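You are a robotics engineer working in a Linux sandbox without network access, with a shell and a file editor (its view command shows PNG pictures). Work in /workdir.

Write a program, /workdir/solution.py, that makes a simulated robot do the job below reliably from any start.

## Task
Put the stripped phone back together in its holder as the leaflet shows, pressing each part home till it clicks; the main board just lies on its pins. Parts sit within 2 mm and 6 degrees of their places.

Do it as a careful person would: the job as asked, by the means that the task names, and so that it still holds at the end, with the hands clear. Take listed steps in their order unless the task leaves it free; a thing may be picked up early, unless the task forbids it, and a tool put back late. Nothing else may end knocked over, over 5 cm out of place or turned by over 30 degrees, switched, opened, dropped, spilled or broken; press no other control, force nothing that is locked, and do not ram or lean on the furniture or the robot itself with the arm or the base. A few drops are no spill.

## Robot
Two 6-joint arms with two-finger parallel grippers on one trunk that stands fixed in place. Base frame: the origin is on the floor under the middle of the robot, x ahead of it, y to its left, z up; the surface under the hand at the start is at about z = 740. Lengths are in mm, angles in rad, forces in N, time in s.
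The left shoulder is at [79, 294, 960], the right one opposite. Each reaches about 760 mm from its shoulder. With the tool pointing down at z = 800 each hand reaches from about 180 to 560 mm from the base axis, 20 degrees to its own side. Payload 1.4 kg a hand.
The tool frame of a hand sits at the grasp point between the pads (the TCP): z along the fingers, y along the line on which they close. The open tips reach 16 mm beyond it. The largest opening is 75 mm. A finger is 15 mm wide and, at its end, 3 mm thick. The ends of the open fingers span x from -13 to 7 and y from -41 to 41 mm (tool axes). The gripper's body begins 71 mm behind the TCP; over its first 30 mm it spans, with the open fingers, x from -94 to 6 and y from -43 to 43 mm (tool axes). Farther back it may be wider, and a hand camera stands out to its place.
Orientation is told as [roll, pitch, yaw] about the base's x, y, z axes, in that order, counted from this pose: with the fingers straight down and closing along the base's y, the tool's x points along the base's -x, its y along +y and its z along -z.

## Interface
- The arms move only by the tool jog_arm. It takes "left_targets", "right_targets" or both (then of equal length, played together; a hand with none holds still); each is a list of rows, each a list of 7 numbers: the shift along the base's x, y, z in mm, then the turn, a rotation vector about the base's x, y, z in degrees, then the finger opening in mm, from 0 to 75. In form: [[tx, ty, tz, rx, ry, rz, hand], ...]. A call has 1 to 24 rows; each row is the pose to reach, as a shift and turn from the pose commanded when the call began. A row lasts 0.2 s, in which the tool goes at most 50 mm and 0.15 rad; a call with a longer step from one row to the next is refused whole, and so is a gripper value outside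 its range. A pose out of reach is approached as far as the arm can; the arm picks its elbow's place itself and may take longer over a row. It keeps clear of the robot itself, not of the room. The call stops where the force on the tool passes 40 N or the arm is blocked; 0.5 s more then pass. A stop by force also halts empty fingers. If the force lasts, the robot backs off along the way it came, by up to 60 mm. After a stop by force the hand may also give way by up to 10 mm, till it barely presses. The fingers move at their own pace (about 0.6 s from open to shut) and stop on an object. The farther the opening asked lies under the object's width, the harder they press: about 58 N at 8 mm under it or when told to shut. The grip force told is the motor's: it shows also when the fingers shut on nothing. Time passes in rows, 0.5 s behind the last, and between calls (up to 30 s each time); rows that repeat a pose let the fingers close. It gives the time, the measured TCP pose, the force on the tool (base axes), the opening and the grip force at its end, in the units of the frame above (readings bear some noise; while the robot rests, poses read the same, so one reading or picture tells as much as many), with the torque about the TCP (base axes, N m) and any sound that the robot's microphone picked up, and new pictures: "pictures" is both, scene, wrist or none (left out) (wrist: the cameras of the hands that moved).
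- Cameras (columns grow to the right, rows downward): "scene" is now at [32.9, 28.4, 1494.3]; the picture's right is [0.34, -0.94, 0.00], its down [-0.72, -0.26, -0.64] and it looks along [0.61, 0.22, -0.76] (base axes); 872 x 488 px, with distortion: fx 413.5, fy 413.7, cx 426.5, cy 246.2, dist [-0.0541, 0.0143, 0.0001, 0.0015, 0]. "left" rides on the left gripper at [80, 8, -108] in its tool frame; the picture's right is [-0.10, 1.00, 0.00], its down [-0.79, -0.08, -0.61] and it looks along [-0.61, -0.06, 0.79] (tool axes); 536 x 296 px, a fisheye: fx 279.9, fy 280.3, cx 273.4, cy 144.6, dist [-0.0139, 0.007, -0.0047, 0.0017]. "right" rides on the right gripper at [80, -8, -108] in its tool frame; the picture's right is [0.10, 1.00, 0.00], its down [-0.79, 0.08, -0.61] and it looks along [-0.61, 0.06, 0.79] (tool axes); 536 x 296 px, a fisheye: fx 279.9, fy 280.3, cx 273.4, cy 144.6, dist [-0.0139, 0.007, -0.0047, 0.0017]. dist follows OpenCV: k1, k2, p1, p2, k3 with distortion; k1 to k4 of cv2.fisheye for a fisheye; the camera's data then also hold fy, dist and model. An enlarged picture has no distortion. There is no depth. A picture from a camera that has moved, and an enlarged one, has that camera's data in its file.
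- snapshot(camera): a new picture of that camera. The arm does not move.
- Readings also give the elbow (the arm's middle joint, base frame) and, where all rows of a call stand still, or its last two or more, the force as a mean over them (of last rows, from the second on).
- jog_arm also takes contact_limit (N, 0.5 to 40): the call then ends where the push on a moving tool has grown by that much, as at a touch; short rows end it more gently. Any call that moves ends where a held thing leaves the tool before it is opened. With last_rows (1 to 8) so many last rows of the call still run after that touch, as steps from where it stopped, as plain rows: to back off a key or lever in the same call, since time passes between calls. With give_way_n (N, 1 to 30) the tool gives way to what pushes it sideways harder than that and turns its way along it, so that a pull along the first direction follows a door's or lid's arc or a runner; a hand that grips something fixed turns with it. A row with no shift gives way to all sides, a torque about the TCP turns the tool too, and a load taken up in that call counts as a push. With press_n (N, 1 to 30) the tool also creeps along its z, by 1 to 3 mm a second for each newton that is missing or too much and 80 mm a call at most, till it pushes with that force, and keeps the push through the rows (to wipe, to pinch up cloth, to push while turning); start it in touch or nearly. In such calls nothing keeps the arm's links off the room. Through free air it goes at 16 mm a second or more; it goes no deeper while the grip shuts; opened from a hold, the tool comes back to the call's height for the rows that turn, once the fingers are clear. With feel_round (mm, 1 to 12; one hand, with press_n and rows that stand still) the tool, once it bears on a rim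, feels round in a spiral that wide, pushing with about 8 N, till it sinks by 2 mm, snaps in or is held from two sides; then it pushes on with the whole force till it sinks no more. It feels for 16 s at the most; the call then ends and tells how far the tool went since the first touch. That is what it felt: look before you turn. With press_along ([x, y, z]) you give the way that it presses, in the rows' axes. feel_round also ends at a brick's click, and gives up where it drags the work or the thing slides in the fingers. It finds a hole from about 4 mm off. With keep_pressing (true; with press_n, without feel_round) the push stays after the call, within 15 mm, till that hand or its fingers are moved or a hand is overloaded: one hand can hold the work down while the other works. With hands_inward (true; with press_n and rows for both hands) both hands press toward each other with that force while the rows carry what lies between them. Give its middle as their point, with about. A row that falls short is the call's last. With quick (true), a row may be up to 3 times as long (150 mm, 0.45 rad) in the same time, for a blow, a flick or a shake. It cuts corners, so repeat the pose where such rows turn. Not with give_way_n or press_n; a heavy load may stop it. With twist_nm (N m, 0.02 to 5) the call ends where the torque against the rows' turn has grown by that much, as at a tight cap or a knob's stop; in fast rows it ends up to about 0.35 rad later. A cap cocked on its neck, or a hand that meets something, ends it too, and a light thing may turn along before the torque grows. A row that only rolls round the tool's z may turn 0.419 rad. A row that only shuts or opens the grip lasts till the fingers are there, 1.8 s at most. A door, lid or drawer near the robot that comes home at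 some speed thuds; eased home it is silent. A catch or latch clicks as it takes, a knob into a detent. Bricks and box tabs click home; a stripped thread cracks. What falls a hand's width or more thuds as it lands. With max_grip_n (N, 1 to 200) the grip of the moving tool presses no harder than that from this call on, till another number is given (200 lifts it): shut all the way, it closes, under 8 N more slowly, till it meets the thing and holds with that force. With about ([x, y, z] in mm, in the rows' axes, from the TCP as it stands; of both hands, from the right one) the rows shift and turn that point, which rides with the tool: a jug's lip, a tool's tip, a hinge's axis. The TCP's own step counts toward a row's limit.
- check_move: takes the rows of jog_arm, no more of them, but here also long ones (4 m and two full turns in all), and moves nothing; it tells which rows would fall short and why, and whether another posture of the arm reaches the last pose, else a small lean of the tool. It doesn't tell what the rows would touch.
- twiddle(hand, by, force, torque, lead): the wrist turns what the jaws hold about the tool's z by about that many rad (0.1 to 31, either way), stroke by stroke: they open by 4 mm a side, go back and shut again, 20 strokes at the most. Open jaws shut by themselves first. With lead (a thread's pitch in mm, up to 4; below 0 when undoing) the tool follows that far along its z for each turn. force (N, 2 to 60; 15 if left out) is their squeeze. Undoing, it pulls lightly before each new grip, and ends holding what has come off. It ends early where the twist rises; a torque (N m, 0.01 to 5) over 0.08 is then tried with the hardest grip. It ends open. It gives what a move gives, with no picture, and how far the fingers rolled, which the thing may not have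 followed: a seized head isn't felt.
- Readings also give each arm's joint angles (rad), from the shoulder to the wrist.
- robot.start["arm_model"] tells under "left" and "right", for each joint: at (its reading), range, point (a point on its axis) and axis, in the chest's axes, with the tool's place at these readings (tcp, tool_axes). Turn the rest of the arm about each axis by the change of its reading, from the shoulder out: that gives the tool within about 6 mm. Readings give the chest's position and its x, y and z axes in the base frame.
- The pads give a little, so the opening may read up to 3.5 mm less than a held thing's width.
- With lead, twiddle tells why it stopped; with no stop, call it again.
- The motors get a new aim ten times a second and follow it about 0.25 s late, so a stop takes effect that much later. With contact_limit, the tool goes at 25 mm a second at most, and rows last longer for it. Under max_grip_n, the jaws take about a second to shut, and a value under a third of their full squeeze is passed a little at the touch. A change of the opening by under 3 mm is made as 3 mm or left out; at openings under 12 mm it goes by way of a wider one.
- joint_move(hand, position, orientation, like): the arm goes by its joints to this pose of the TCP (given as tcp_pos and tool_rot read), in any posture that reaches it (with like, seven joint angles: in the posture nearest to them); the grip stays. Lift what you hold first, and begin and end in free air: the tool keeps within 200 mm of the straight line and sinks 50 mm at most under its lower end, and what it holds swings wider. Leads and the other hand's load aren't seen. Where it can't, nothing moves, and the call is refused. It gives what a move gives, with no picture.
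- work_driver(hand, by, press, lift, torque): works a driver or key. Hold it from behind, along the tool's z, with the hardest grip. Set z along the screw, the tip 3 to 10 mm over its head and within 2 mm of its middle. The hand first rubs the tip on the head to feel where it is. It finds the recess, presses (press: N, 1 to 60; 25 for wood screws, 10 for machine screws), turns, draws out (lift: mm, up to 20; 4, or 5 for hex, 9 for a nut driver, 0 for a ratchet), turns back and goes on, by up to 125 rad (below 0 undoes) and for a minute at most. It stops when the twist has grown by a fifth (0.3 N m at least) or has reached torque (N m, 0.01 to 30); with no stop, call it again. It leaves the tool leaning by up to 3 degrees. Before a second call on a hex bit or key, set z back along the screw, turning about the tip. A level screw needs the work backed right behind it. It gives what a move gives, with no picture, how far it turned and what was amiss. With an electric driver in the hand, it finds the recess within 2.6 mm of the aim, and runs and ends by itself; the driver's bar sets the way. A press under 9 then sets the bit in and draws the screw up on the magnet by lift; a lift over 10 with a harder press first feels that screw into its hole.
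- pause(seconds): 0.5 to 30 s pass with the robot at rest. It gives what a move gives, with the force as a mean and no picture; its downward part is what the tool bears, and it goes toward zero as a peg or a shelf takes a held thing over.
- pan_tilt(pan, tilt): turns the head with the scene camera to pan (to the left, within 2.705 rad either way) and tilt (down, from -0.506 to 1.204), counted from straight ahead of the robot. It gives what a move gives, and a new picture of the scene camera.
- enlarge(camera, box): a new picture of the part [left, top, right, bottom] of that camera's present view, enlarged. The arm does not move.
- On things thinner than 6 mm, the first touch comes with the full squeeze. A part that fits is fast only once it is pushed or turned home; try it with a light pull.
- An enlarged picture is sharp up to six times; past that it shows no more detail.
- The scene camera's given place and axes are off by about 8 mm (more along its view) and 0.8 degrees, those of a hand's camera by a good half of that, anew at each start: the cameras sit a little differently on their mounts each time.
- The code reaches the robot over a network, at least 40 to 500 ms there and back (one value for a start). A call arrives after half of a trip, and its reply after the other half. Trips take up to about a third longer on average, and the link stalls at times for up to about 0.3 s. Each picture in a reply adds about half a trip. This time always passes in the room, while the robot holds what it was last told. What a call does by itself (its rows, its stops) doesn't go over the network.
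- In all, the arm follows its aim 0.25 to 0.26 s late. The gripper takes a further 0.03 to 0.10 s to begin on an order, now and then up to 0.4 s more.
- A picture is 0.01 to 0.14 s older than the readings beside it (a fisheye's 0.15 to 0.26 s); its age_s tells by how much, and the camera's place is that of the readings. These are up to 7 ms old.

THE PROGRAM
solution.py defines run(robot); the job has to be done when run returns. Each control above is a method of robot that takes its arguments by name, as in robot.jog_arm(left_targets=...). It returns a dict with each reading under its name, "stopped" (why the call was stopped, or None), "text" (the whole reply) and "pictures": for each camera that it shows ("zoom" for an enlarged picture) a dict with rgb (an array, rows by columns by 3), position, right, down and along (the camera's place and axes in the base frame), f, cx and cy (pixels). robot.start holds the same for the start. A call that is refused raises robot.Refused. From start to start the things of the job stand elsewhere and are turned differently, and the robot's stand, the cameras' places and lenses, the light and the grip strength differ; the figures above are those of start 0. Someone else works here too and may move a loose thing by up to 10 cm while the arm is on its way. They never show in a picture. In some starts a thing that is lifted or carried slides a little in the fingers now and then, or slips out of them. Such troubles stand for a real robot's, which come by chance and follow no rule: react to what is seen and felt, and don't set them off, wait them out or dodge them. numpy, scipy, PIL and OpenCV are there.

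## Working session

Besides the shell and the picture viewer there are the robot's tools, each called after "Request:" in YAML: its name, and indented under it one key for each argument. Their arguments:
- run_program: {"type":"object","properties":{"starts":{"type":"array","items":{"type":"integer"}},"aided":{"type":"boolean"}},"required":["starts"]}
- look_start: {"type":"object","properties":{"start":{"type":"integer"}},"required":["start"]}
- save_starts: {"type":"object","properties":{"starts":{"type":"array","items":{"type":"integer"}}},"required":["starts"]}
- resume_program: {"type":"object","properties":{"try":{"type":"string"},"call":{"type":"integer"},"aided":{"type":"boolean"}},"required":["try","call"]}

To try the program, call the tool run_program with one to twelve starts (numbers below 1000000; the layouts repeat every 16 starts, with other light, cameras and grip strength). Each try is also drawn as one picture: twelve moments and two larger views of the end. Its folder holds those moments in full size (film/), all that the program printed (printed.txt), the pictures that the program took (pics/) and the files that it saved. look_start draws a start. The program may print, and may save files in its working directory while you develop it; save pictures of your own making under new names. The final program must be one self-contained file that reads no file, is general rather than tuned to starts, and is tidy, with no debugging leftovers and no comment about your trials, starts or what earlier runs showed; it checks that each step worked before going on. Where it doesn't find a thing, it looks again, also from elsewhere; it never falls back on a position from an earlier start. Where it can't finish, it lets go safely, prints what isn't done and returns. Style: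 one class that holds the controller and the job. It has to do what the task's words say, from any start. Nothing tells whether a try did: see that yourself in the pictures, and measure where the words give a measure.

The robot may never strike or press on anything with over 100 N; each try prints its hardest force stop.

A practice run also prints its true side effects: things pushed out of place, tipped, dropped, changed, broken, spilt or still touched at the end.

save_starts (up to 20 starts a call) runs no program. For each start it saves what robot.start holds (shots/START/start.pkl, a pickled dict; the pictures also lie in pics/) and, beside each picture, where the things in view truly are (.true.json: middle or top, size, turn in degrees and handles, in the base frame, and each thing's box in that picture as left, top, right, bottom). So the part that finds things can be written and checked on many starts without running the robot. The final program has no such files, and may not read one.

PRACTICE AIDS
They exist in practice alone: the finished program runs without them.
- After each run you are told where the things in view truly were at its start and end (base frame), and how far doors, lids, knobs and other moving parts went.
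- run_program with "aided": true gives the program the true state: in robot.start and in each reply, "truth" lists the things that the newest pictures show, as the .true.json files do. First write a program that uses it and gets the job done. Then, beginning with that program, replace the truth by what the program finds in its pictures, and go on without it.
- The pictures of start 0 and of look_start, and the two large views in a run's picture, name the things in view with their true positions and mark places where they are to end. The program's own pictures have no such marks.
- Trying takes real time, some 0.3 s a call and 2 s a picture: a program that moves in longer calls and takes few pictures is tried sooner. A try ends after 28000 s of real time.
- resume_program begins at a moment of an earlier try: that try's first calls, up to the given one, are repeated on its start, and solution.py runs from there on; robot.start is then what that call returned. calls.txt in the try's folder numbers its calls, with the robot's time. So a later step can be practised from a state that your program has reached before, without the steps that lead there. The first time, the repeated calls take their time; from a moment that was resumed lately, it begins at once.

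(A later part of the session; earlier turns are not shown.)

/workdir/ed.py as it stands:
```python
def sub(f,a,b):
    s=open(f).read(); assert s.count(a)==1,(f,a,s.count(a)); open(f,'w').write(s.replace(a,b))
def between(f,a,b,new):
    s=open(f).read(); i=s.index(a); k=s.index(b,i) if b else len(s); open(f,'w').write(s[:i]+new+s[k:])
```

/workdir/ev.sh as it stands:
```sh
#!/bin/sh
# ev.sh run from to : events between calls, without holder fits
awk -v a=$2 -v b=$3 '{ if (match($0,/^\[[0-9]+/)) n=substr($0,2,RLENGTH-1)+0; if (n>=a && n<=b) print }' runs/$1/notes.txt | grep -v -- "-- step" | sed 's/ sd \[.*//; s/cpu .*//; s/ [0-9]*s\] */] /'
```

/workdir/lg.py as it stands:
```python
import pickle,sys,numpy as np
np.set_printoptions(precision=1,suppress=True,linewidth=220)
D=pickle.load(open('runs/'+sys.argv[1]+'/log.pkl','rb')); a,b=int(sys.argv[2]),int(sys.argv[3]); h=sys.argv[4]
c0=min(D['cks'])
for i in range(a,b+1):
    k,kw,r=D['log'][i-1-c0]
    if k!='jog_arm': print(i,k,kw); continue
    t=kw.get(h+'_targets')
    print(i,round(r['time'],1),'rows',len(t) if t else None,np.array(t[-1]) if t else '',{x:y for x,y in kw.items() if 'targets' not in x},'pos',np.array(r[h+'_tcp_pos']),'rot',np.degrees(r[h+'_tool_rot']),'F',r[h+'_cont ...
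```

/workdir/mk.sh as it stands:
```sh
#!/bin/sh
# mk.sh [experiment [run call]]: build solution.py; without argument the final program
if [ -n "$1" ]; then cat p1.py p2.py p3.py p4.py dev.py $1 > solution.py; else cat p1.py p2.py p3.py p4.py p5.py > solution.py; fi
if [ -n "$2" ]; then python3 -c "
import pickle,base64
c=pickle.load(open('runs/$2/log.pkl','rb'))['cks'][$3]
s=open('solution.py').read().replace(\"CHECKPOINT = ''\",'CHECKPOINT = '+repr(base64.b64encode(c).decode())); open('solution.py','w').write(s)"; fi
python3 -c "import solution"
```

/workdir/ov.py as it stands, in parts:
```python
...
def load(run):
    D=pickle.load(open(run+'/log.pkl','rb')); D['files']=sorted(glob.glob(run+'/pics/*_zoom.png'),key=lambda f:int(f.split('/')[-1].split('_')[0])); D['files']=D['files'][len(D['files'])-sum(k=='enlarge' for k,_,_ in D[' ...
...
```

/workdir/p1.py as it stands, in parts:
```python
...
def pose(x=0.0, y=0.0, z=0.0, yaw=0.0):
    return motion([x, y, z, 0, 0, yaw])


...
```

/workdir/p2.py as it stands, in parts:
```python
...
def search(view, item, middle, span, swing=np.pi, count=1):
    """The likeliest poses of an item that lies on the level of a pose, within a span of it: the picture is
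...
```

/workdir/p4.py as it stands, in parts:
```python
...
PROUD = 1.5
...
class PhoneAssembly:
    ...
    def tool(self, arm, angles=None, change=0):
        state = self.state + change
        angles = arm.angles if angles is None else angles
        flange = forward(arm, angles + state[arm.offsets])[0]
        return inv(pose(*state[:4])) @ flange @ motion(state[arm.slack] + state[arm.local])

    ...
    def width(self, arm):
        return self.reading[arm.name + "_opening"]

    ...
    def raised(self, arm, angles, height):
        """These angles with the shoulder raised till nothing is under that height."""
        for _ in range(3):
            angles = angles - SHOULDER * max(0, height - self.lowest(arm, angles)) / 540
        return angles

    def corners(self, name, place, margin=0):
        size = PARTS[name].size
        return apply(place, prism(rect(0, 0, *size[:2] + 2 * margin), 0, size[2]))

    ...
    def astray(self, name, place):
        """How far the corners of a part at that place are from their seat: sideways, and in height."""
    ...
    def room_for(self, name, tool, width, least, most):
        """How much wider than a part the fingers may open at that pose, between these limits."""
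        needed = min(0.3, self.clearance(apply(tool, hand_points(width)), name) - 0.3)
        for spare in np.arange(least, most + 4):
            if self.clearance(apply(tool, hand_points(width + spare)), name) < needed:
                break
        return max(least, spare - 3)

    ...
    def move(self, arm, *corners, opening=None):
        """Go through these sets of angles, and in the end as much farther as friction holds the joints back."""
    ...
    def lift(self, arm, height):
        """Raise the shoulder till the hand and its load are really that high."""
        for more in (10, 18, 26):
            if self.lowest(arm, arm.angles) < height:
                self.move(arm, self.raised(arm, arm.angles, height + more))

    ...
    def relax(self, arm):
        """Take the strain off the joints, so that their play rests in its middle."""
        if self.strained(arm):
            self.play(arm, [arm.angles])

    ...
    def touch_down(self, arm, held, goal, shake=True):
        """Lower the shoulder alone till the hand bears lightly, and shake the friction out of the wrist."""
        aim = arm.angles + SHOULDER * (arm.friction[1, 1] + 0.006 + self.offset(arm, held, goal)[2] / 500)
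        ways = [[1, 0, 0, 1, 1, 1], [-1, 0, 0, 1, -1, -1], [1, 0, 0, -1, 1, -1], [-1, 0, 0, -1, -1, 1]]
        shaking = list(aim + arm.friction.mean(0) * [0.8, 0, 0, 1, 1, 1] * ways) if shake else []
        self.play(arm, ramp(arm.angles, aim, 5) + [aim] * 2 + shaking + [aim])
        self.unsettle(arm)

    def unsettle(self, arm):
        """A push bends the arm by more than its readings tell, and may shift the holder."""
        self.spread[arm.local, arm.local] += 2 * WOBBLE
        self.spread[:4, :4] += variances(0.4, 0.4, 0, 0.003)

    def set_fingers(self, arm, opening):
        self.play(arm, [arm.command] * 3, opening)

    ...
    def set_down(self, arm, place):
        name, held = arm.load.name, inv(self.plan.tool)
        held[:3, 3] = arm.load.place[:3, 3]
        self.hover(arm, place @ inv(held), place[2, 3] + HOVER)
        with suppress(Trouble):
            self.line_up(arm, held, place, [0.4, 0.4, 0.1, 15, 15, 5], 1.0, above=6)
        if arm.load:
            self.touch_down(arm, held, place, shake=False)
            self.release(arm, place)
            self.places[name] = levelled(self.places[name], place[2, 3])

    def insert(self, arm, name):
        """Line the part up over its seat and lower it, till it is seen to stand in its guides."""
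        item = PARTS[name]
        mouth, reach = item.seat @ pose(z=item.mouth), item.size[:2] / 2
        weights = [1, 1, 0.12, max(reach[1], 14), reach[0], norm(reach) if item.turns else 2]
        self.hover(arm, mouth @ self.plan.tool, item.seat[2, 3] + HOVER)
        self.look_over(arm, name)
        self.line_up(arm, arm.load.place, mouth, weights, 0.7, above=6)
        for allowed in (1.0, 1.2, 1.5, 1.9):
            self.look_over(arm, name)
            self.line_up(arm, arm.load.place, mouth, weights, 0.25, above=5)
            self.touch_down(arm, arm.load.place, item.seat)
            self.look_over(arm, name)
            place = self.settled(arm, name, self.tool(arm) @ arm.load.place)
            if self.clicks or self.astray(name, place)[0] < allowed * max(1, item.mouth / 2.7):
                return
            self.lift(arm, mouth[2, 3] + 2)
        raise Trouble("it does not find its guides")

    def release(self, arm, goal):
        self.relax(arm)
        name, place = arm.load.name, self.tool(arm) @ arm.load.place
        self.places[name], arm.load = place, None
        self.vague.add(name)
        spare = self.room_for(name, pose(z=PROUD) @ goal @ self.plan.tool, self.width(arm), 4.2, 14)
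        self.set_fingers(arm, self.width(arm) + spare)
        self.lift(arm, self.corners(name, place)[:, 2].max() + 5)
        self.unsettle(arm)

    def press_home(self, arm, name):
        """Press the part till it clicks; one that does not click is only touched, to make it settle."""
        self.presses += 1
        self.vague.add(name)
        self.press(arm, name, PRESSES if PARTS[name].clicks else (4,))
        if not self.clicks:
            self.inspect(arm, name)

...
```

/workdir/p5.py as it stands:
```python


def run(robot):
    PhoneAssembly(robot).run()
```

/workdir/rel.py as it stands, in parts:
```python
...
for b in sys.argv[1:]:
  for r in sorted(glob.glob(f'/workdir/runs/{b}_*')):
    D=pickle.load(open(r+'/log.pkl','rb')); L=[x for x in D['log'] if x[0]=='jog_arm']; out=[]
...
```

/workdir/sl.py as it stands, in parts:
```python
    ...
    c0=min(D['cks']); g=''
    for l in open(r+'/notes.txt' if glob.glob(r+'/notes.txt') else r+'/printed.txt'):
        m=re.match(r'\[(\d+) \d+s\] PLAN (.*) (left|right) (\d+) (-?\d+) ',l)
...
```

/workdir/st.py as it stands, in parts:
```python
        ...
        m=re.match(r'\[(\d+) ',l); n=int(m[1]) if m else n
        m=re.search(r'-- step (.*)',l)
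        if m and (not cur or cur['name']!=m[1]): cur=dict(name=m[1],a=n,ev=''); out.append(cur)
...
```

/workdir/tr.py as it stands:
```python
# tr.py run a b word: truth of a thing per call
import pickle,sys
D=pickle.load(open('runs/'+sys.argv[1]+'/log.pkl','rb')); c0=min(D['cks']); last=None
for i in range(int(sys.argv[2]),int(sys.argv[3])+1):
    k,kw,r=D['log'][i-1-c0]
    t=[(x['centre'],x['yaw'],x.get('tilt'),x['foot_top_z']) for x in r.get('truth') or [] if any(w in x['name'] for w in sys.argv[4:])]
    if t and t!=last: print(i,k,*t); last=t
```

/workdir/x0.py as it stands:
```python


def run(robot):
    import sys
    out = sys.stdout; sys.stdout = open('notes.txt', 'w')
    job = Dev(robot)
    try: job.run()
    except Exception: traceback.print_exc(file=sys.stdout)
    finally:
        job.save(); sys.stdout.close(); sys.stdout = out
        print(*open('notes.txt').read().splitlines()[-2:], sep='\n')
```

```bash
cd /workdir && ./ev.sh 038_start86 275 465 | grep -v " H " | cut -c1-150; python3 tr.py 038_start86 290 330 "main board"
```

```text
[279] lined 5 [-0.6 0.0 -0.2 2.5 1.6 0.0]
[282] gripped [(48.5, 0.1), (47.0, 17.6)] [-0.4 -0.0 -0.2 2.5 1.6 0.0]
[285] fit#55 main board 0.99 90 [0.1 -0.4 0.3 -0.4 -2.9 -0.0]
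[285] seen [2.9 6.1 25.4 -1.4 -4.0 -0.2] (true [564.0, -28.0, 807.0] -90.00 4 [803.0, 811.0])
[292] lined 7 [2.7 2.5 10.2 -0.3 -1.1 -0.1]
[293] fit#57 main board 0.78 87 [0.1 -0.4 0.2 -1.0 -2.6 0.2]
[293] seen [2.6 3.2 14.6 -0.8 -0.7 0.2] (true [561.0, -27.0, 796.0] -90.00 1 [794.0, 799.0])
[300] lined 7 [0.5 1.4 4.6 -1.7 -0.3 -0.1]
[301] down [0.5 -0.6 1.9 -2.1 0.2 -0.3] [-8.3, 7.1, 5.7]
[303] fit#59 main board 0.88 83 [0.1 -0.3 0.3 -0.2 -2.7 0.2]
[303] seen [1.1 -0.0 4.4 -1.4 -0.0 -0.4] (true [557.0, -26.0, 786.0] -90.00 1 [784.0, 788.0])
[309] fit#61 main board 0.28 116 [-0.1 -0.6 1.2 -0.9 2.0 0.1]
With the main board: it is not to be seen in its seat.
[309] PLAN main board right 0 26 1.20 from [2.9 30.5 12.2 -0.8 -0.4 -0.4] to [0.0 28.0 2.4 0.0 0.0 0.0] 
[314] fit#62 main board 0.58 104 [-0.1 2.9 -4.5 -0.5 4.1 0.2]
[314] fit#63 main board 0.57 104 [-0.1 4.7 -4.6 -1.4 3.8 0.3]
[314] fit#64 main board 0.35 105 [-1.2 4.9 -4.1 -1.7 1.2 4.3]
[314] fit#65 main board 0.29 114 [-2.2 -4.8 -0.9 3.8 0.5 -0.5]
[314] fit#66 main board 0.39 129 [-0.2 0.9 1.0 -6.6 4.4 -0.1]
[314] fit#67 main board 0.94 78 [0.1 -0.7 -1.5 15.1 -0.2 -1.0]
[314] fit#68 main board 0.95 78 [1.3 -1.8 -0.7 -13.0 -28.9 -4.3]
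[314] fit#69 main board 0.96 76 [-1.2 -1.8 -0.8 -13.5 28.0 2.3]
[314] fit#70 main board 0.37 84 [-3.1 4.5 3.1 -1.8 16.1 -2.5]
[314] fit#71 main board 0.49 104 [0.4 1.7 1.3 2.3 -2.8 3.1]
[314] fit#72 main board 0.41 109 [14.4 -3.9 12.4 6.8 1.9 -3.0]
[314] fit#73 main board 0.95 78 [0.0 -0.3 0.1 -0.1 0.1 0.2]
[314] PLAN main board right 0 38 1.50 from [2.9 31.2 6.9 -14.9 3.2 -0.7] to [0.0 28.0 2.4 0.0 0.0 0.0] 
[317] fit#74 main board 0.86 134 [1.3 1.0 0.4 0.7 0.1 -0.4]
[319] lined 2 [-3.4 -2.1 13.1 0.6 -0.4 0.2]
[323] lined 4 [1.2 -1.0 0.9 -0.3 0.4 -0.6]
[328] gripped [(54.4, 0.1), (54.4, 0.0)] [0.9 -0.6 23.9 1.7 0.7 -0.6]
With the main board: the fingers did not take it squarely.
[328] PLAN main board right 0 38 1.49 from [3.9 32.0 6.9 -14.2 3.3 -1.1] to [0.0 28.0 2.4 0.0 0.0 0.0] 
[331] fit#75 main board 0.89 162 [0.8 0.3 -1.3 5.4 -6.2 -0.2]
[335] lined 4 [-2.4 2.0 24.1 -1.2 2.8 0.3]
[339] lined 4 [-0.7 -0.5 -0.3 -1.1 0.7 0.3]
[345] gripped [(55.6, 0.0), (55.6, 0.0)] [-1.0 2.8 23.1 1.0 1.5 0.2]
With the main board: the fingers did not take it squarely.
[345] PLAN main board right 0 38 1.96 from [4.5 32.1 6.0 -8.9 -2.8 -0.7] to [0.0 28.0 2.4 0.0 0.0 0.0] 
[348] fit#76 main board 0.74 127 [0.3 0.6 -0.0 -4.0 2.2 0.7]
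[349] fit#77 main board 0.77 78 [0.4 0.7 -0.1 -3.6 2.2 1.2]
[349] fit#78 main board 0.75 80 [0.2 -1.0 -0.2 -12.2 0.4 -6.4]
[349] fit#79 main board 0.19 112 [1.5 0.5 0.9 9.6 8.5 -5.9]
[349] fit#80 main board 0.29 79 [-0.3 2.7 -0.4 -1.5 1.1 9.4]
[349] fit#81 main board 0.38 104 [0.1 0.7 -1.4 -7.0 3.2 -7.8]
[349] fit#82 main board 0.56 59 [0.0 1.5 -1.7 16.7 -0.1 0.1]
[349] fit#83 main board 0.30 37 [3.5 7.2 -3.2 -6.6 -11.8 -3.5]
[349] fit#84 main board 0.72 80 [-0.8 0.1 0.2 0.3 28.7 0.2]
[349] fit#85 main board 0.58 48 [-6.8 3.4 4.9 -0.1 9.8 0.2]
[349] fit#86 main board 0.72 72 [-0.0 -0.6 -0.2 0.8 0.3 -0.5]
[349] fit#87 main board 0.59 37 [4.8 -3.5 4.2 0.5 -9.1 -1.8]
[349] fit#88 main board 0.79 78 [0.0 -0.0 -0.0 -0.2 0.0 -0.0]
[351] lined 2 [-3.1 -0.6 15.2 3.5 0.7 -0.1]
[355] lined 4 [-0.4 0.6 0.8 1.5 1.7 0.7]
[358] gripped [(50.0, 6.1), (47.2, 17.4)] [1.9 -0.8 1.4 1.1 1.3 0.5]
[361] fit#90 main board 0.86 77 [-0.3 0.4 0.2 -0.8 -0.8 -0.9]
[361] seen [-0.0 0.2 4.0 -2.5 -0.8 -0.6] (true [558.0, -25.0, 786.0] -93.00 2 [783.0, 789.0])
[364] lined 3 [-0.5 0.7 1.7 -2.4 -0.7 -0.4]
[365] fit#92 main board 0.88 74 [-0.3 0.3 0.2 -0.7 -0.9 -0.8]
[365] seen [-1.0 0.3 5.7 -2.3 -0.8 -0.4] (true [558.0, -24.0, 787.0] -93.00 2 [784.0, 790.0])
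[367] lined 2 [-0.8 0.9 3.9 -2.0 -0.9 -0.3]
[368] down [0.3 0.5 -0.6 -2.4 -1.4 -0.1] [-8.8, -5.7, 6.8]
[370] fit#94 main board 0.78 78 [-0.2 0.0 0.3 -0.5 -0.5 -0.5]
[370] seen [-0.2 0.7 1.9 -2.0 -0.9 0.3] (true [558.0, -25.0, 783.0] -91.00 2 [780.0, 786.0])
[375] fit#96 main board 0.81 86 [0.1 -0.3 -1.0 -1.1 0.4 -0.7]
[375] INSPECTED [-0.2 0.4 -0.0 -1.1 0.4 -0.3] (0.56 0.43) (true [558.0, -25.0, 781.0] -90.00 0 [779.0, 783.0])
[375] PLAN shield left 0 34 0.80 from [-104.4 6.0 -22.5 -0.0 -0.0 30.0] to [0.0 28.0 4.0 0.0 0.0 0.0] 
[380] fit#97 shield 0.93 151 [-2.3 -1.3 -0.3 0.4 -0.0 1.9]
[382] lined 2 [5.0 2.3 13.1 0.7 -1.1 -1.1]
[386] lined 4 [-1.0 0.8 -0.3 -0.9 -0.4 -0.4]
[389] gripped [(31.1, 0.2), (29.2, 17.8)] [-0.9 0.8 -0.2 -0.9 -0.4 -0.4]
[392] fit#99 shield 0.47 80 [-0.2 0.8 0.6 0.8 2.9 -0.6]
[392] seen [2.5 5.0 18.8 3.1 1.9 -0.1] (true [563.0, -27.0, 802.0] -89.00 6 [799.0, 806.0])
[396] lined 4 [1.4 2.9 10.2 1.7 0.8 0.2]
[397] fit#101 shield 0.85 80 [-0.1 0.2 1.3 1.5 5.5 -0.9]
[397] seen [2.5 1.5 12.5 2.4 3.5 -0.2] (true [560.0, -27.0, 795.0] -89.00 4 [792.0, 799.0])
[402] lined 5 [0.5 0.8 3.2 0.5 1.6 0.2]
[403] down [-0.3 -0.6 -0.5 0.2 2.0 0.2] [-7.0, 4.2, 5.1]
[405] fit#103 shield WIDE 0.78 50 [-0.2 -0.3 0.7 15.1 4.9 -1.5]
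[408] fit#104 shield WIDE 0.90 109 [-0.2 -0.1 1.6 2.7 6.5 0.3]
[408] seen [-0.5 1.1 6.6 2.0 2.7 1.6] (true [560.0, -25.0, 788.0] -89.00 3 [786.0, 791.0])
[411] fit#106 shield 0.90 80 [-0.2 0.0 1.1 0.3 6.0 -0.7]
[411] seen [0.8 2.4 10.6 -0.2 1.8 0.5] (true [561.0, -26.0, 793.0] -89.00 2 [791.0, 796.0])
[419] lined 8 [1.4 1.1 4.6 0.0 1.4 0.5]
[420] down [0.8 -0.5 -0.2 -0.3 2.0 0.4] [-5.7, 4.9, 5.1]
[422] fit#108 shield WIDE 0.85 47 [-0.4 1.4 -0.3 15.4 5.6 -1.5]
[424] fit#109 shield WIDE 0.75 124 [-0.5 0.1 1.0 18.7 7.3 -0.3]
With the shield: it is not clear how it sits in the fingers.
[427] fit#111 shield 0.64 81 [-0.4 0.7 0.7 -0.4 4.7 -0.3]
[427] seen [3.8 7.8 26.8 2.2 2.7 0.1] (true [566.0, -29.0, 810.0] -89.00 5 [807.0, 814.0])
[431] lined 4 [1.8 1.5 7.3 -0.6 2.0 -0.2]
[432] fit#113 shield 0.46 79 [-0.0 0.1 0.2 2.5 -1.0 0.1]
[435] fit#114 shield 0.89 117 [-0.3 0.4 0.9 0.2 6.0 -0.2]
[435] seen [4.3 2.6 16.8 0.4 3.0 0.1] (true [561.0, -29.0, 800.0] -90.00 3 [797.0, 803.0])
[448] lined 13 [1.1 1.8 6.6 -1.3 1.9 0.0]
[449] down [-0.0 0.3 -0.8 -2.1 2.7 -0.0] [-2.4, 2.0, 7.7]
[451] fit#116 shield 0.90 72 [-0.2 0.3 1.0 0.3 5.8 -0.7]
[451] seen [-0.2 0.3 2.0 -1.7 2.4 -0.6] (true [559.0, -25.0, 785.0] -90.00 4 [782.0, 788.0])
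[457] fit#118 shield 0.94 82 [0.8 0.4 -0.0 0.5 -0.1 -1.5]
[457] INSPECTED [0.6 -0.2 1.5 0.5 -0.1 -2.1] (0.92 1.59) (true [559.0, -25.0, 784.0] -92.00 0 [782.0, 786.0])
[461] lined 3 [1.3 1.1 6.7 -2.2 -1.3 -5.3]
[462] down [1.1 -1.1 -1.8 -2.9 -0.9 -5.4] [-6.0, 4.8, 5.7]
[463] HEARD snap
[463] force [-6.17, 3.17, 16.59] [0, 124, 57, 75, -14, -5]
[465] PLAN battery right 0 18 0.43 from [184.8 28.8 -22.5 -0.0 0.0 -15.0] to [0.0 -13.0 0.0 0.0 0.0 0.0] 
290 jog_arm ([561.0, -27.0, 796.0], -90.0, 1, [794.0, 799.0])
294 jog_arm ([559.0, -25.0, 791.0], -90.0, 1, [788.0, 793.0])
295 jog_arm ([559.0, -27.0, 792.0], -90.0, 1, [789.0, 794.0])
296 jog_arm ([558.0, -27.0, 790.0], -91.0, 1, [788.0, 793.0])
297 jog_arm ([559.0, -25.0, 790.0], -90.0, 1, [788.0, 793.0])
299 jog_arm ([558.0, -26.0, 790.0], -90.0, 1, [788.0, 793.0])
301 jog_arm ([557.0, -26.0, 786.0], -90.0, 1, [784.0, 788.0])
304 jog_arm ([560.0, -28.0, 792.0], -90.0, 1, [789.0, 794.0])
305 jog_arm ([561.0, -28.0, 786.0], -91.0, 14, [780.0, 792.0])
324 jog_arm ([562.0, -29.0, 786.0], -92.0, 14, [780.0, 791.0])
325 jog_arm ([562.0, -30.0, 785.0], -91.0, 14, [780.0, 790.0])
326 jog_arm ([562.0, -30.0, 785.0], -90.0, 9, [780.0, 790.0])
327 jog_arm ([562.0, -30.0, 785.0], -90.0, 8, [780.0, 789.0])
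```

```bash
cd /workdir && python3 lg.py 038_start86 299 308 left; cat > sn.py <<'E'
# sn.py part batches...: offsets seen after each touch-down with a load, and what the next inspection showed
import re,sys,glob
part=sys.argv[1]
for b in sys.argv[2:]:
  for r in sorted(glob.glob(f'runs/{b}_*')):
    try: L=open(r+'/notes.txt').read().splitlines()
    except Exception: continue
    cur=None; down=False; out=[]
    for l in L:
        m=re.search(r'-- step (.*)',l)
        if m: cur=m[1]
        if not cur or part not in cur: continue
        if '  down' in l: down=True
        elif 'lined' in l or 'gripped' in l: down=False
        elif '  seen' in l and down:
            down=False; t=re.search(r'true \[(.*?)\] (\S+) (\d+)',l)
            out.append(re.search(r'seen (\[.*?\])',l)[1]+(' T(%s)'%t[1].replace('.0','') if t else ''))
        elif 'INSPECTED' in l: out.append('=> '+re.search(r'\] (\(.*?\))',l.split('INSPECTED')[1])[1])
        elif 'With the' in l: out.append('!!'+l.split(':')[1][:22])
        elif 'HEARD snap' in l: out.append('SNAP')
    print(r[5:],*out)
E
python3 sn.py board 027 033 036 038
```

```text
299 468.1 rows 2 [0.4 0.3 0.1 0.  0.  0.  0. ] {'quick': True} pos [555.9 -38.  812.6] rot [ -3.5 -34.1   3.1] F [-6.9, 5.0, -0.4] open 47.0 17.4   real 2.1
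300 468.9 rows 1 [-0.4 -0.3 -0.3 -0.3  0.3 -0.1  0. ] {} pos [556.2 -37.9 812.7] rot [ -3.5 -34.1   3.1] F [-3.5, 1.9, 1.1] open 47.0 17.7   real 1.3
301 472.0 rows 12 [ -8.7   6.9 -38.8   2.3   3.1  -0.    0. ] {} pos [554.4 -38.1 805.7] rot [ -2.9 -33.7   2.6] F [-8.3, 7.1, 5.7] open 47.0 18.1   real 7.1
302 472.9 rows 1 [ 7.2 -7.  31.9 -1.9 -2.7 -0.2  0. ] {} pos [554.8 -38.4 807.8] rot [ -3.  -33.8   2.6] F [-5.2, 5.2, 0.7] open 47.0 18.2   real 2.6
303 enlarge {'camera': 'left', 'box': [146, 0, 370, 223]}
304 474.5 rows 1 [ 0.4 -0.3  2.1 -0.  -0.1 -0.   0. ] {} pos [557.1 -40.  813.4] rot [ -3.5 -34.4   2.9] F [-8.3, 5.9, -0.1] open 47.0 17.8   real 4.2
305 476.0 rows 3 [ 0.   0.   0.   0.  -0.  -0.  61.2] {} pos [556.6 -40.4 813.5] rot [ -3.5 -34.3   2.8] F [-3.6, 3.2, -0.7] open 60.9 0.0   real 2.7
306 477.4 rows 4 [ 5.8 -5.1 27.5 -1.7 -2.2 -0.1 61.2] {} pos [559.7 -42.3 828.7] rot [ -4.7 -35.6   3.6] F [3.7, -2.5, -0.2] open 60.9 0.0   real 2.1
307 478.5 rows 1 [-0.9  1.2 -6.6  0.4  0.4  0.1 61.2] {} pos [558.9 -40.9 824.1] rot [ -4.4 -35.2   3.4] F [-0.4, 0.6, -0.6] open 60.9 0.0   real 1.4
308 479.3 rows 1 [-0.8  1.4 -4.6  0.2  0.4 -0.1 61.2] {} pos [558.5 -41.2 823.7] rot [ -4.4 -35.2   3.4] F [-3.6, 3.1, -0.5] open 60.9 0.1   real 1.4
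027_start52 [-0.5 0.4 3.6 -2.1 2.2 0.6] T(558, -24, 785) => (0.45 0.36)
027_start53 [0.1 0.8 3.4 -2.5 1.3 0.2] T(559, -25, 785) => (0.63 0.42)
027_start54 [0.6 0.6 3.5 -1.1 0.5 -0.4] T(559, -26, 785) => (0.39 0.19)
027_start55 [-0.2 0.7 3.1 -1.6 1.0 -0.1] T(559, -24, 784) => (0.63 0.40)
027_start56 [-0.1 0.5 1.5 0.8 0.6 0.3] T(559, -25, 783) => (0.66 0.41)
027_start57 [-0.1 -0.1 4.1 -1.6 1.4 -0.2] T(558, -25, 786) => (0.09 0.47)
027_start58 [-0.3 0.3 3.3 -0.1 1.2 -0.3] T(559, -24, 784) => (1.25 4.43) !! it is not to be seen  !! the right arm was sto !! the fingers did not t !! it is not where it wa !! it is not where it wa !! it is not where it wa !! the right arm was sto !! it is not where it wa [-2.3 5.1 13.8 1.9 0.4 -1.0] T(564, -23, 794) [0.0 0.1 2.4 0.6 -0.7 -1.0] T(558, -24, 784) => (0.29 0.37)
027_start59 [-0.4 1.0 5.0 -0.2 0.2 0.2] T(559, -24, 786) => (7.61 5.82) [-0.0 0.8 3.7 3.9 0.4 -1.8] T(557, -25, 785) [-0.3 1.4 3.5 4.6 0.6 -1.7] T(557, -25, 785) [-2.3 2.4 4.9 -4.2 1.0 0.6] T(560, -23, 786) [-0.3 0.7 2.8 3.1 -1.9 -0.6] T(559, -25, 784) => (0.88 0.28)
027_start60 [2.2 0.7 5.2 0.5 0.2 -0.2] T(559, -27, 786) [1.1 0.5 4.3 -0.5 0.5 -0.3] T(559, -26, 786) => (0.25 0.30)
027_start61 [-0.5 2.9 5.1 -2.8 0.7 -0.2] T(561, -24, 787) [0.2 0.2 5.0 -3.7 1.1 -0.5] T(558, -25, 786) => (0.55 0.42)
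027_start62 [-0.1 0.8 6.6 -0.7 0.4 0.2] T(558, -75, 788) => (0.40 0.45)
027_start63 [1.0 1.3 4.3 -0.1 -0.9 -0.2] T(559, -26, 786) => (0.73 0.61)
033_start68 [0.6 0.6 3.5 -1.5 0.4 0.0] T(559, -26, 785) => (0.81 0.31)
033_start69 [-0.2 0.7 3.2 -1.6 1.2 -0.3] T(559, -25, 785) => (0.51 0.37)
033_start70 [0.6 0.9 3.2 -0.6 0.2 -0.2] T(558, -26, 785) => (0.56 0.51)
033_start71 [0.4 1.1 3.5 -1.4 0.2 0.4] T(559, -25, 785) => (0.62 0.40)
033_start76 [0.3 0.3 4.7 -3.3 -0.1 -0.7] T(558, -25, 786) => (0.30 0.31)
033_start77 [-0.1 -0.0 4.1 -1.2 1.0 -0.6] T(558, -25, 786) => (0.33 0.30)
033_start78 [0.9 1.2 4.8 -3.9 -1.1 -0.3] T(559, -76, 787) => (0.50 0.42)
033_start79 !! it has slipped out of [0.1 0.9 0.5 -2.0 -0.3 0.4] T(558, -25, 782) => (0.75 0.34)
036_start68 [0.6 1.0 3.3 -0.2 0.8 -0.3] T(559, -26, 785) => (0.69 0.54)
036_start69 [0.5 0.8 3.5 -1.3 0.6 -0.1] T(559, -25, 785) => (0.71 0.43)
036_start70 [-0.1 0.7 1.5 -1.3 1.4 -0.0] T(559, -25, 783) => (0.46 0.39)
036_start71 [-0.6 0.7 3.4 1.1 0.2 -0.3] T(558, -24, 785) => (0.37 0.31)
036_start74 [0.7 0.9 4.0 -1.6 1.1 -0.2] T(559, -25, 785) => (0.50 0.57)
036_start76 [0.7 0.3 3.8 -0.4 1.3 0.1] T(558, -26, 785) => (0.32 0.44)
036_start77 [0.4 1.9 3.7 2.5 0.4 -0.4] T(559, -25, 785) [0.0 1.3 3.2 1.2 1.1 -1.0] T(559, -25, 785) => (0.87 0.45)
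036_start78 [-0.3 0.2 4.1 -0.2 -0.2 -0.1] T(558, -75, 786) => (0.35 0.33)
038_start80 [0.3 0.6 3.6 -1.4 0.3 0.3] T(559, -25, 785) => (0.97 0.43)
038_start81 [0.6 0.7 3.4 -2.4 0.4 0.1] T(559, -26, 785) => (0.51 0.38)
038_start82 [-0.4 2.0 4.4 -0.9 0.7 0.3] T(559, -24, 786) [2.3 1.5 4.5 -0.8 0.6 -1.1] T(559, -27, 786) [1.0 1.7 3.5 -0.9 1.0 -0.3] T(559, -26, 785) !! it is not to be seen 
038_start83 [0.6 0.2 3.2 -1.2 2.2 0.0] T(558, -25, 785) => (0.32 0.35)
038_start84 [-0.2 1.3 3.1 -1.8 0.5 0.5] T(559, -25, 785) => (0.55 0.48)
038_start85 [0.9 1.2 4.1 0.2 -0.3 -0.2] T(559, -26, 785) => (0.30 0.62)
038_start86 [1.1 -0.0 4.4 -1.4 -0.0 -0.4] T(557, -26, 786) !! it is not to be seen  !! the fingers did not t !! the fingers did not t [-0.2 0.7 1.9 -2.0 -0.9 0.3] T(558, -25, 783) => (0.56 0.43)
038_start87 [-0.1 0.8 2.8 -1.0 1.2 -0.2] T(559, -25, 784) => (0.64 0.24)
038_start88 [0.7 -0.1 3.3 -0.3 0.2 -0.4] T(558, -26, 784) => (4.95 7.96) [0.7 1.4 3.2 1.4 -0.5 -0.6] T(559, -25, 785) [0.3 1.4 3.1 4.3 0.0 -0.1] T(558, -25, 785) => (0.42 0.39)
038_start89 [-0.3 0.9 2.9 -1.9 2.1 0.6] T(559, -25, 784) => (0.92 0.60)
038_start90 [0.2 0.9 2.8 -1.0 0.8 -0.6] T(559, -25, 784) => (0.74 0.37)
038_start91 [0.4 0.2 3.2 -1.2 0.7 -0.6] T(559, -25, 784) => (0.37 0.17)
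```

```bash
cd /workdir && cat > rl2.py <<'E'
import pickle,glob,re,sys,numpy as np
# motion of the hand between the last picture and the opening of the fingers at each release
for b in sys.argv[1:]:
  for r in sorted(glob.glob(f'/workdir/runs/{b}_*')):
    D=pickle.load(open(r+'/log.pkl','rb')); L=D['log']; out=[]; last=None
    for i in range(2,len(L)-1):
        k,kw,rr=L[i]
        if k!='jog_arm': continue
        h='left' if 'left_targets' in kw else 'right'
        J=[x for x in L[:i] if x[0]=='jog_arm']
        if len(J)<3: continue
        prev=J[-1][2]
        if prev[h+'_gripper_force']>12 and rr[h+'_gripper_force']<3 and kw[h+'_targets'][-1][6]>5 and prev[h+'_opening']>5:
            if L[i-1][0]=='jog_arm' and L[i-2][0]=='enlarge':
                d=np.array(prev[h+'_tcp_pos'])-J[-2][2][h+'_tcp_pos']; c=J[-1][1][h+'_targets'][-1]
                out.append(f"{h[0]}{prev[h+'_opening']:.0f}[{c[2]:.1f}>{d[2]:.1f}]")
            else: out.append('-')
    print(r[-7:],*out)
E
python3 rl2.py 033 036 038
```

```text
start68 - l17[1.8>0.3] - - - l47[2.2>0.1] - - -
start69 - l17[2.3>0.3] - - - l47[2.4>0.2] - l29[1.9>0.3] - -
start70 - - r15[1.6>0.5] l10[2.1>0.3] - - - r29[2.7>0.1] r29[2.3>0.1] - - r29[2.0>0.3] r29[2.0>0.1]
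start71 r19[1.7>0.1] l17[3.4>1.0] - l11[1.7>0.2] r16[1.4>0.3] - - r17[1.9>0.1] - l57[2.0>0.4]
start76 - - - - - - l29[1.9>0.3] - - - -
start77 - - - - r16[2.1>0.3] l47[1.6>0.1] r29[2.5>0.4] r43[1.9>0.1] - -
start78 r19[2.5>0.3] - - - r11[1.2>0.2] r16[1.4>0.2] - - - - r57[1.7>0.3]
start79 - l17[1.5>0.1] r16[1.4>0.3] - r16[1.2>0.2] - r47[1.2>0.2] l29[2.4>0.4] - - -
start68 - - - - - l47[2.1>0.1] - - -
start69 - l17[2.0>0.2] r15[1.7>0.3] - - - - - - -
start70 - l17[2.9>0.4] - l11[2.1>0.2] - l47[2.6>0.3] l29[2.1>0.3] r43[2.0>0.4] l57[2.4>0.4]
start71 r19[1.8>0.1] - - - r16[1.3>0.3] l47[2.8>0.2] - - l57[2.8>0.2]
start74 - - r15[1.9>0.4] l10[1.7>0.2] r16[2.1>0.4] - - r43[2.3>0.5] l57[1.4>0.2]
start76 - - - r15[1.4>0.5] l10[1.9>0.3] - l47[2.1>0.3] - - - r43[2.2>0.1] -
start77 - l17[1.6>0.2] r15[2.2>0.1] - r16[2.1>0.2] l47[2.2>0.1] - - - -
start78 r19[2.0>0.2] - - - r11[1.6>0.1] r16[1.6>0.3] - r29[1.7>0.3] - -
start80 - - r15[1.2>0.4] - r16[1.4>0.3] - - - l57[1.2>0.1]
start81 - l17[2.2>0.3] - - - - - - l57[2.2>0.3]
start82 r19[1.2>0.1] l17[0.8>0.2] - - - l47[0.7>0.2] r29[1.3>0.2] r43[1.8>0.3] l57[0.7>0.2]
start83 r19[2.6>0.1] - - - - - - - l57[1.4>0.3]
start84 - l17[1.6>0.3] r15[1.8>0.3] - - - - - l57[1.4>0.2]
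start85 - l17[2.0>2.6] - - - - - - l57[1.5>0.3]
start86 - l17[2.1>0.2] r15[1.9>0.3] - - l47[2.1>5.6] - - - l29[2.3>0.3] r43[1.8>0.3] - -
start87 - - - - - - - r43[1.5>0.3] l57[2.1>0.2]
start88 - l17[1.7>0.1] r14[0.9>0.2] - - l47[1.6>0.3] - - - - l57[0.8>0.2]
start89 - - - - r16[1.5>0.1] - - - l58[1.4>0.1]
start90 r19[2.8>0.5] l17[1.4>0.2] r15[2.4>0.2] l10[1.4>0.3] r16[2.5>0.2] l47[1.4>0.1] r29[2.3>0.4] r43[2.8>0.3] -
start91 - - - - - - - l29[2.5>0.3] - -
```

```bash
cd /workdir && for p in earpiece camera port motor louds shield battery cover; do echo "== $p"; python3 sn.py $p 027 033 036 038 | python3 -c "
import sys,re
z=[]
for l in sys.stdin:
    if 'start70' in l and '033' in l: continue
    for m in re.finditer(r'\[(\S+) (\S+) (\S+) [^\]]*\](?: T\([^)]*\))? (=> \((\S+) (\S+)\)|SNAP|!!)',l): z.append((float(m[3]),m[4][:2] if not m[5] else ('ok' if float(m[5])<1.7 else 'BAD')))
print(*[f'{a}' + ('' if b=='ok' else b) for a,b in sorted(z)])
"; done
```

```text
== earpiece
1.2 1.4 1.4 1.5 1.6 1.6 1.6 1.6 1.8 1.8 1.8 1.8 1.8 1.9 1.9 1.9 1.9 1.9 1.9 1.9 1.9 2.0 2.0 2.0 2.0 2.1 2.2 2.3 2.3 2.4BAD 2.4 2.4 2.6 2.6 2.6 2.7 2.7 2.8 2.9 3.4
== camera
0.9 1.0 1.1 1.1 1.1 1.2 1.2 1.2 1.2 1.3 1.3 1.3 1.3 1.3 1.3 1.3 1.3 1.3 1.3 1.4 1.4 1.4 1.5 1.5 1.5 1.5 1.8 1.9 1.9 1.9 1.9 2.1!! 2.1 2.1 2.4 2.4 2.4 2.9 3.1 3.1
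== port
0.2 1.2 1.2 1.4 1.6 1.6 1.6 1.7 1.7 1.7 1.7 1.7 1.8 1.8 1.8 1.8 1.9 1.9 1.9 2.0 2.0 2.0 2.0 2.1 2.1 2.2 2.2 2.3 2.3 2.3 2.4 2.4 2.4 2.6 2.7 2.7 2.7 2.7 2.8
== motor
-0.2 -0.1 0.8 1.5 1.5 1.6 1.6 1.6 1.7 1.8 1.8 1.8 1.9 1.9 1.9 1.9 2.0 2.0 2.0 2.0 2.1 2.1 2.1 2.2 2.3 2.3 2.3 2.4 2.4 2.4 2.4 2.5 2.5 2.6 2.7 2.9 2.9 2.9 3.0
== louds
0.3 0.4 0.4 0.5 0.6 0.7 0.7 0.7 0.8 0.8 0.8 0.9 1.1 1.1 1.2 1.2 1.3 1.3 1.4 1.4 1.4 1.4 1.4 1.4 1.5 1.5 1.5 1.6 1.6 1.8 1.8 1.9 1.9 2.0 2.1 2.2 2.2 2.6 2.6
== shield
0.8BAD 0.8 0.9 0.9 0.9 0.9 0.9 1.0 1.0 1.0 1.0 1.0 1.0 1.1 1.1 1.1 1.1 1.1 1.1 1.1 1.1 1.2 1.2 1.2 1.2 1.2 1.3 1.3 1.3 1.3 1.4 1.4 1.4 1.5 1.5 1.5 1.7BAD 1.7 1.8!! 1.8 2.0 2.0 2.1BAD 2.4 2.4 6.6!! 24.6!!
== battery
1.2 1.3 1.3 1.3 1.3 1.4SN 1.4 1.4 1.4 1.4 1.4 1.5SN 1.5SN 1.5 1.5 1.5 1.5 1.5 1.5 1.6SN 1.6SN 1.6 1.6 1.7 1.7 1.7 1.8SN 1.8 1.8 1.8 1.8 1.9 2.0 2.1SN 2.1 2.2 2.2 2.4SN 2.9
== cover
0.9 1.1BAD 1.1 1.2 1.3 1.4SN 1.4SN 1.4 1.4 1.4 1.4 1.4 1.5SN 1.5 1.5 1.5 1.5 1.5 1.5 1.5 1.5 1.5 1.6SN 1.6SN 1.6SN 1.6SN 1.6SN 1.6SN 1.6 1.6 1.6 1.6 1.6 1.7SN 1.7SN 1.7 1.7 1.8 1.9 2.1BAD
```

```bash
cd /workdir && python3 - <<'E'
from ed import *
between('p4.py','    def release(self, arm, goal):','    def press_home(','''    def release(self, arm, goal):
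        """Let go and rise from where the hand stood: a finger that opens against a wall pushes the hand aside
        and stays beside the part."""
        name, place, rest = arm.load.name, self.tool(arm) @ arm.load.place, arm.angles
        self.places[name], arm.load = place, None
        self.vague.add(name)
        spare = self.room_for(name, pose(z=PROUD) @ goal @ self.plan.tool, self.width(arm), 4.2, 14)
        self.set_fingers(arm, self.width(arm) + spare)
        height = self.corners(name, place)[:, 2].max() + 5
        self.move(arm, self.raised(arm, rest, height + 10))
        self.lift(arm, height)
        self.unsettle(arm)

''')
sub('p4.py',"""            self.touch_down(arm, held, place, shake=False)
            self.release(arm, place)""","""            self.touch_down(arm, held, place, shake=False)
            self.relax(arm)
            self.release(arm, place)""")
sub('p4.py',"""            if self.clicks or self.astray(name, place)[0] < allowed * max(1, item.mouth / 2.7):
                return
""","""            centred = self.astray(name, place)[0] < allowed * max(1, item.mouth / 2.7)
            if self.clicks or centred and place[2, 3] < mouth[2, 3] + 2.2:
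                return
""")
E
./ev.sh 038_start86 517 575 | grep -v " H " | cut -c1-150; python3 tr.py 038_start86 530 565 "back cover"; ./ev.sh 038_start87 378 420 | grep -v " H " | cut -c1-150;
```

```text
[517] PLAN back cover left 0 22 0.52 from [-187.5 47.5 -30.5 -0.0 0.0 -0.0] to [0.0 0.0 0.0 0.0 0.0 0.0] 
[521] fit#128 back cover 0.78 223 [-4.8 -3.2 -1.0 0.8 0.4 -0.1]
[525] lined 4 [1.9 4.4 11.7 -0.6 -0.6 0.0]
[529] lined 4 [-0.5 0.4 1.3 -1.6 0.2 0.2]
[532] gripped [(59.0, 0.1), (57.3, 18.0)] [-1.0 0.3 1.4 -1.6 0.4 0.3]
[535] fit#130 back cover WIDE 0.94 250 [0.0 3.2 -0.9 -0.9 -0.4 0.1]
[538] fit#131 back cover WIDE 0.92 274 [0.0 3.2 -0.8 -0.9 -0.4 0.1]
[538] seen [10.7 3.3 24.2 2.8 -2.0 -0.9] (true [535.0, -34.0, 806.0] -91.00 3 [797.0, 815.0])
[545] lined 7 [0.9 1.6 7.1 0.8 -1.1 0.1]
[546] fit#133 back cover 0.96 246 [0.0 0.0 -0.2 -0.4 0.0 0.0]
[546] seen [-0.6 0.7 9.7 0.6 -1.1 0.3] (true [534.0, -24.0, 791.0] -90.00 1 [785.0, 797.0])
[551] lined 5 [-0.0 0.5 2.2 0.3 -1.3 0.0]
[552] down [-0.2 0.8 0.3 0.1 -0.8 0.0] [-2.3, 1.4, 6.4]
[554] fit#135 back cover 0.94 247 [0.0 -0.2 -0.6 -2.1 0.3 0.0]
[554] seen [0.4 0.6 2.1 -1.1 -0.4 0.1] (true [533.0, -25.0, 784.0] -90.00 2 [777.0, 791.0])
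[558] fit#137 back cover 0.98 215 [-0.1 1.4 1.3 -1.1 -0.2 -0.0]
[558] INSPECTED [0.3 1.7 2.4 -1.0 -0.2 0.1] (1.75 3.63) (true [533.0, -25.0, 784.0] -90.00 1 [777.0, 790.0])
[558] PLAN back cover right 0 18 0.43 from [0.3 1.7 2.4 -1.0 -0.2 0.1] to [0.0 0.0 0.0 0.0 0.0 0.0] 
[563] fit#138 back cover 0.99 287 [0.1 0.5 -0.2 -0.2 0.3 -0.2]
[565] lined 2 [-1.8 3.2 18.1 1.6 0.9 0.1]
[570] lined 5 [-0.9 -0.7 -0.3 1.0 1.3 0.4]
[573] gripped [(59.0, 0.0), (57.3, 17.4)] [-0.5 0.5 1.2 1.2 1.0 0.4]
530 jog_arm ([578.0, 165.0, 751.0], -90.0, 0, [746.0, 756.0])
532 jog_arm ([578.0, 164.0, 751.0], -90.0, 0, [746.0, 756.0])
533 jog_arm ([535.0, -34.0, 802.0], -91.0, 3, [793.0, 810.0])
534 jog_arm ([534.0, -33.0, 802.0], -91.0, 3, [793.0, 810.0])
536 jog_arm ([535.0, -34.0, 806.0], -91.0, 3, [797.0, 814.0])
537 jog_arm ([535.0, -34.0, 806.0], -91.0, 3, [797.0, 815.0])
539 jog_arm ([532.0, -23.0, 788.0], -90.0, 1, [783.0, 794.0])
540 jog_arm ([532.0, -27.0, 794.0], -90.0, 1, [788.0, 800.0])
541 jog_arm ([532.0, -26.0, 792.0], -90.0, 1, [785.0, 798.0])
542 jog_arm ([533.0, -24.0, 791.0], -90.0, 1, [785.0, 797.0])
543 jog_arm ([534.0, -24.0, 791.0], -90.0, 1, [785.0, 797.0])
547 jog_arm ([533.0, -24.0, 786.0], -90.0, 1, [780.0, 791.0])
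548 jog_arm ([533.0, -25.0, 786.0], -90.0, 1, [780.0, 792.0])
549 jog_arm ([533.0, -25.0, 788.0], -90.0, 1, [783.0, 794.0])
550 jog_arm ([533.0, -25.0, 786.0], -90.0, 1, [780.0, 792.0])
552 jog_arm ([533.0, -25.0, 784.0], -90.0, 2, [777.0, 791.0])
555 jog_arm ([533.0, -25.0, 784.0], -90.0, 1, [777.0, 790.0])
[378] PLAN back cover left 0 22 0.56 from [-190.0 47.5 -30.5 0.0 0.0 0.0] to [0.0 0.0 0.0 0.0 0.0 0.0] 
[382] fit#80 back cover 0.98 240 [-1.7 -0.7 -1.5 -0.1 0.2 -0.0]
[384] lined 2 [0.7 6.9 18.0 1.9 0.0 0.1]
[387] lined 3 [0.0 0.1 0.5 -0.0 0.3 0.2]
[390] gripped [(60.3, 0.1), (57.4, 17.8)] [-0.1 0.1 0.6 0.0 0.3 0.2]
[393] fit#82 back cover 0.94 236 [0.0 -0.2 -0.6 -0.0 -0.3 -0.1]
[393] seen [7.7 1.0 16.0 1.1 -1.3 -1.2] (true [531.0, -32.0, 797.0] -91.00 1 [791.0, 804.0])
[396] lined 3 [0.1 1.3 3.3 0.7 -0.0 -0.2]
[397] fit#84 back cover 0.98 231 [0.1 -0.2 -0.7 -0.6 -0.3 -0.1]
[397] seen [-0.9 1.2 6.2 -0.0 -0.0 0.0] (true [534.0, -24.0, 789.0] -90.00 0 [784.0, 794.0])
```

```bash
cd /workdir && cp p4.py p4_v10.py && ./mk.sh x0.py
```

```text
(no output)
```

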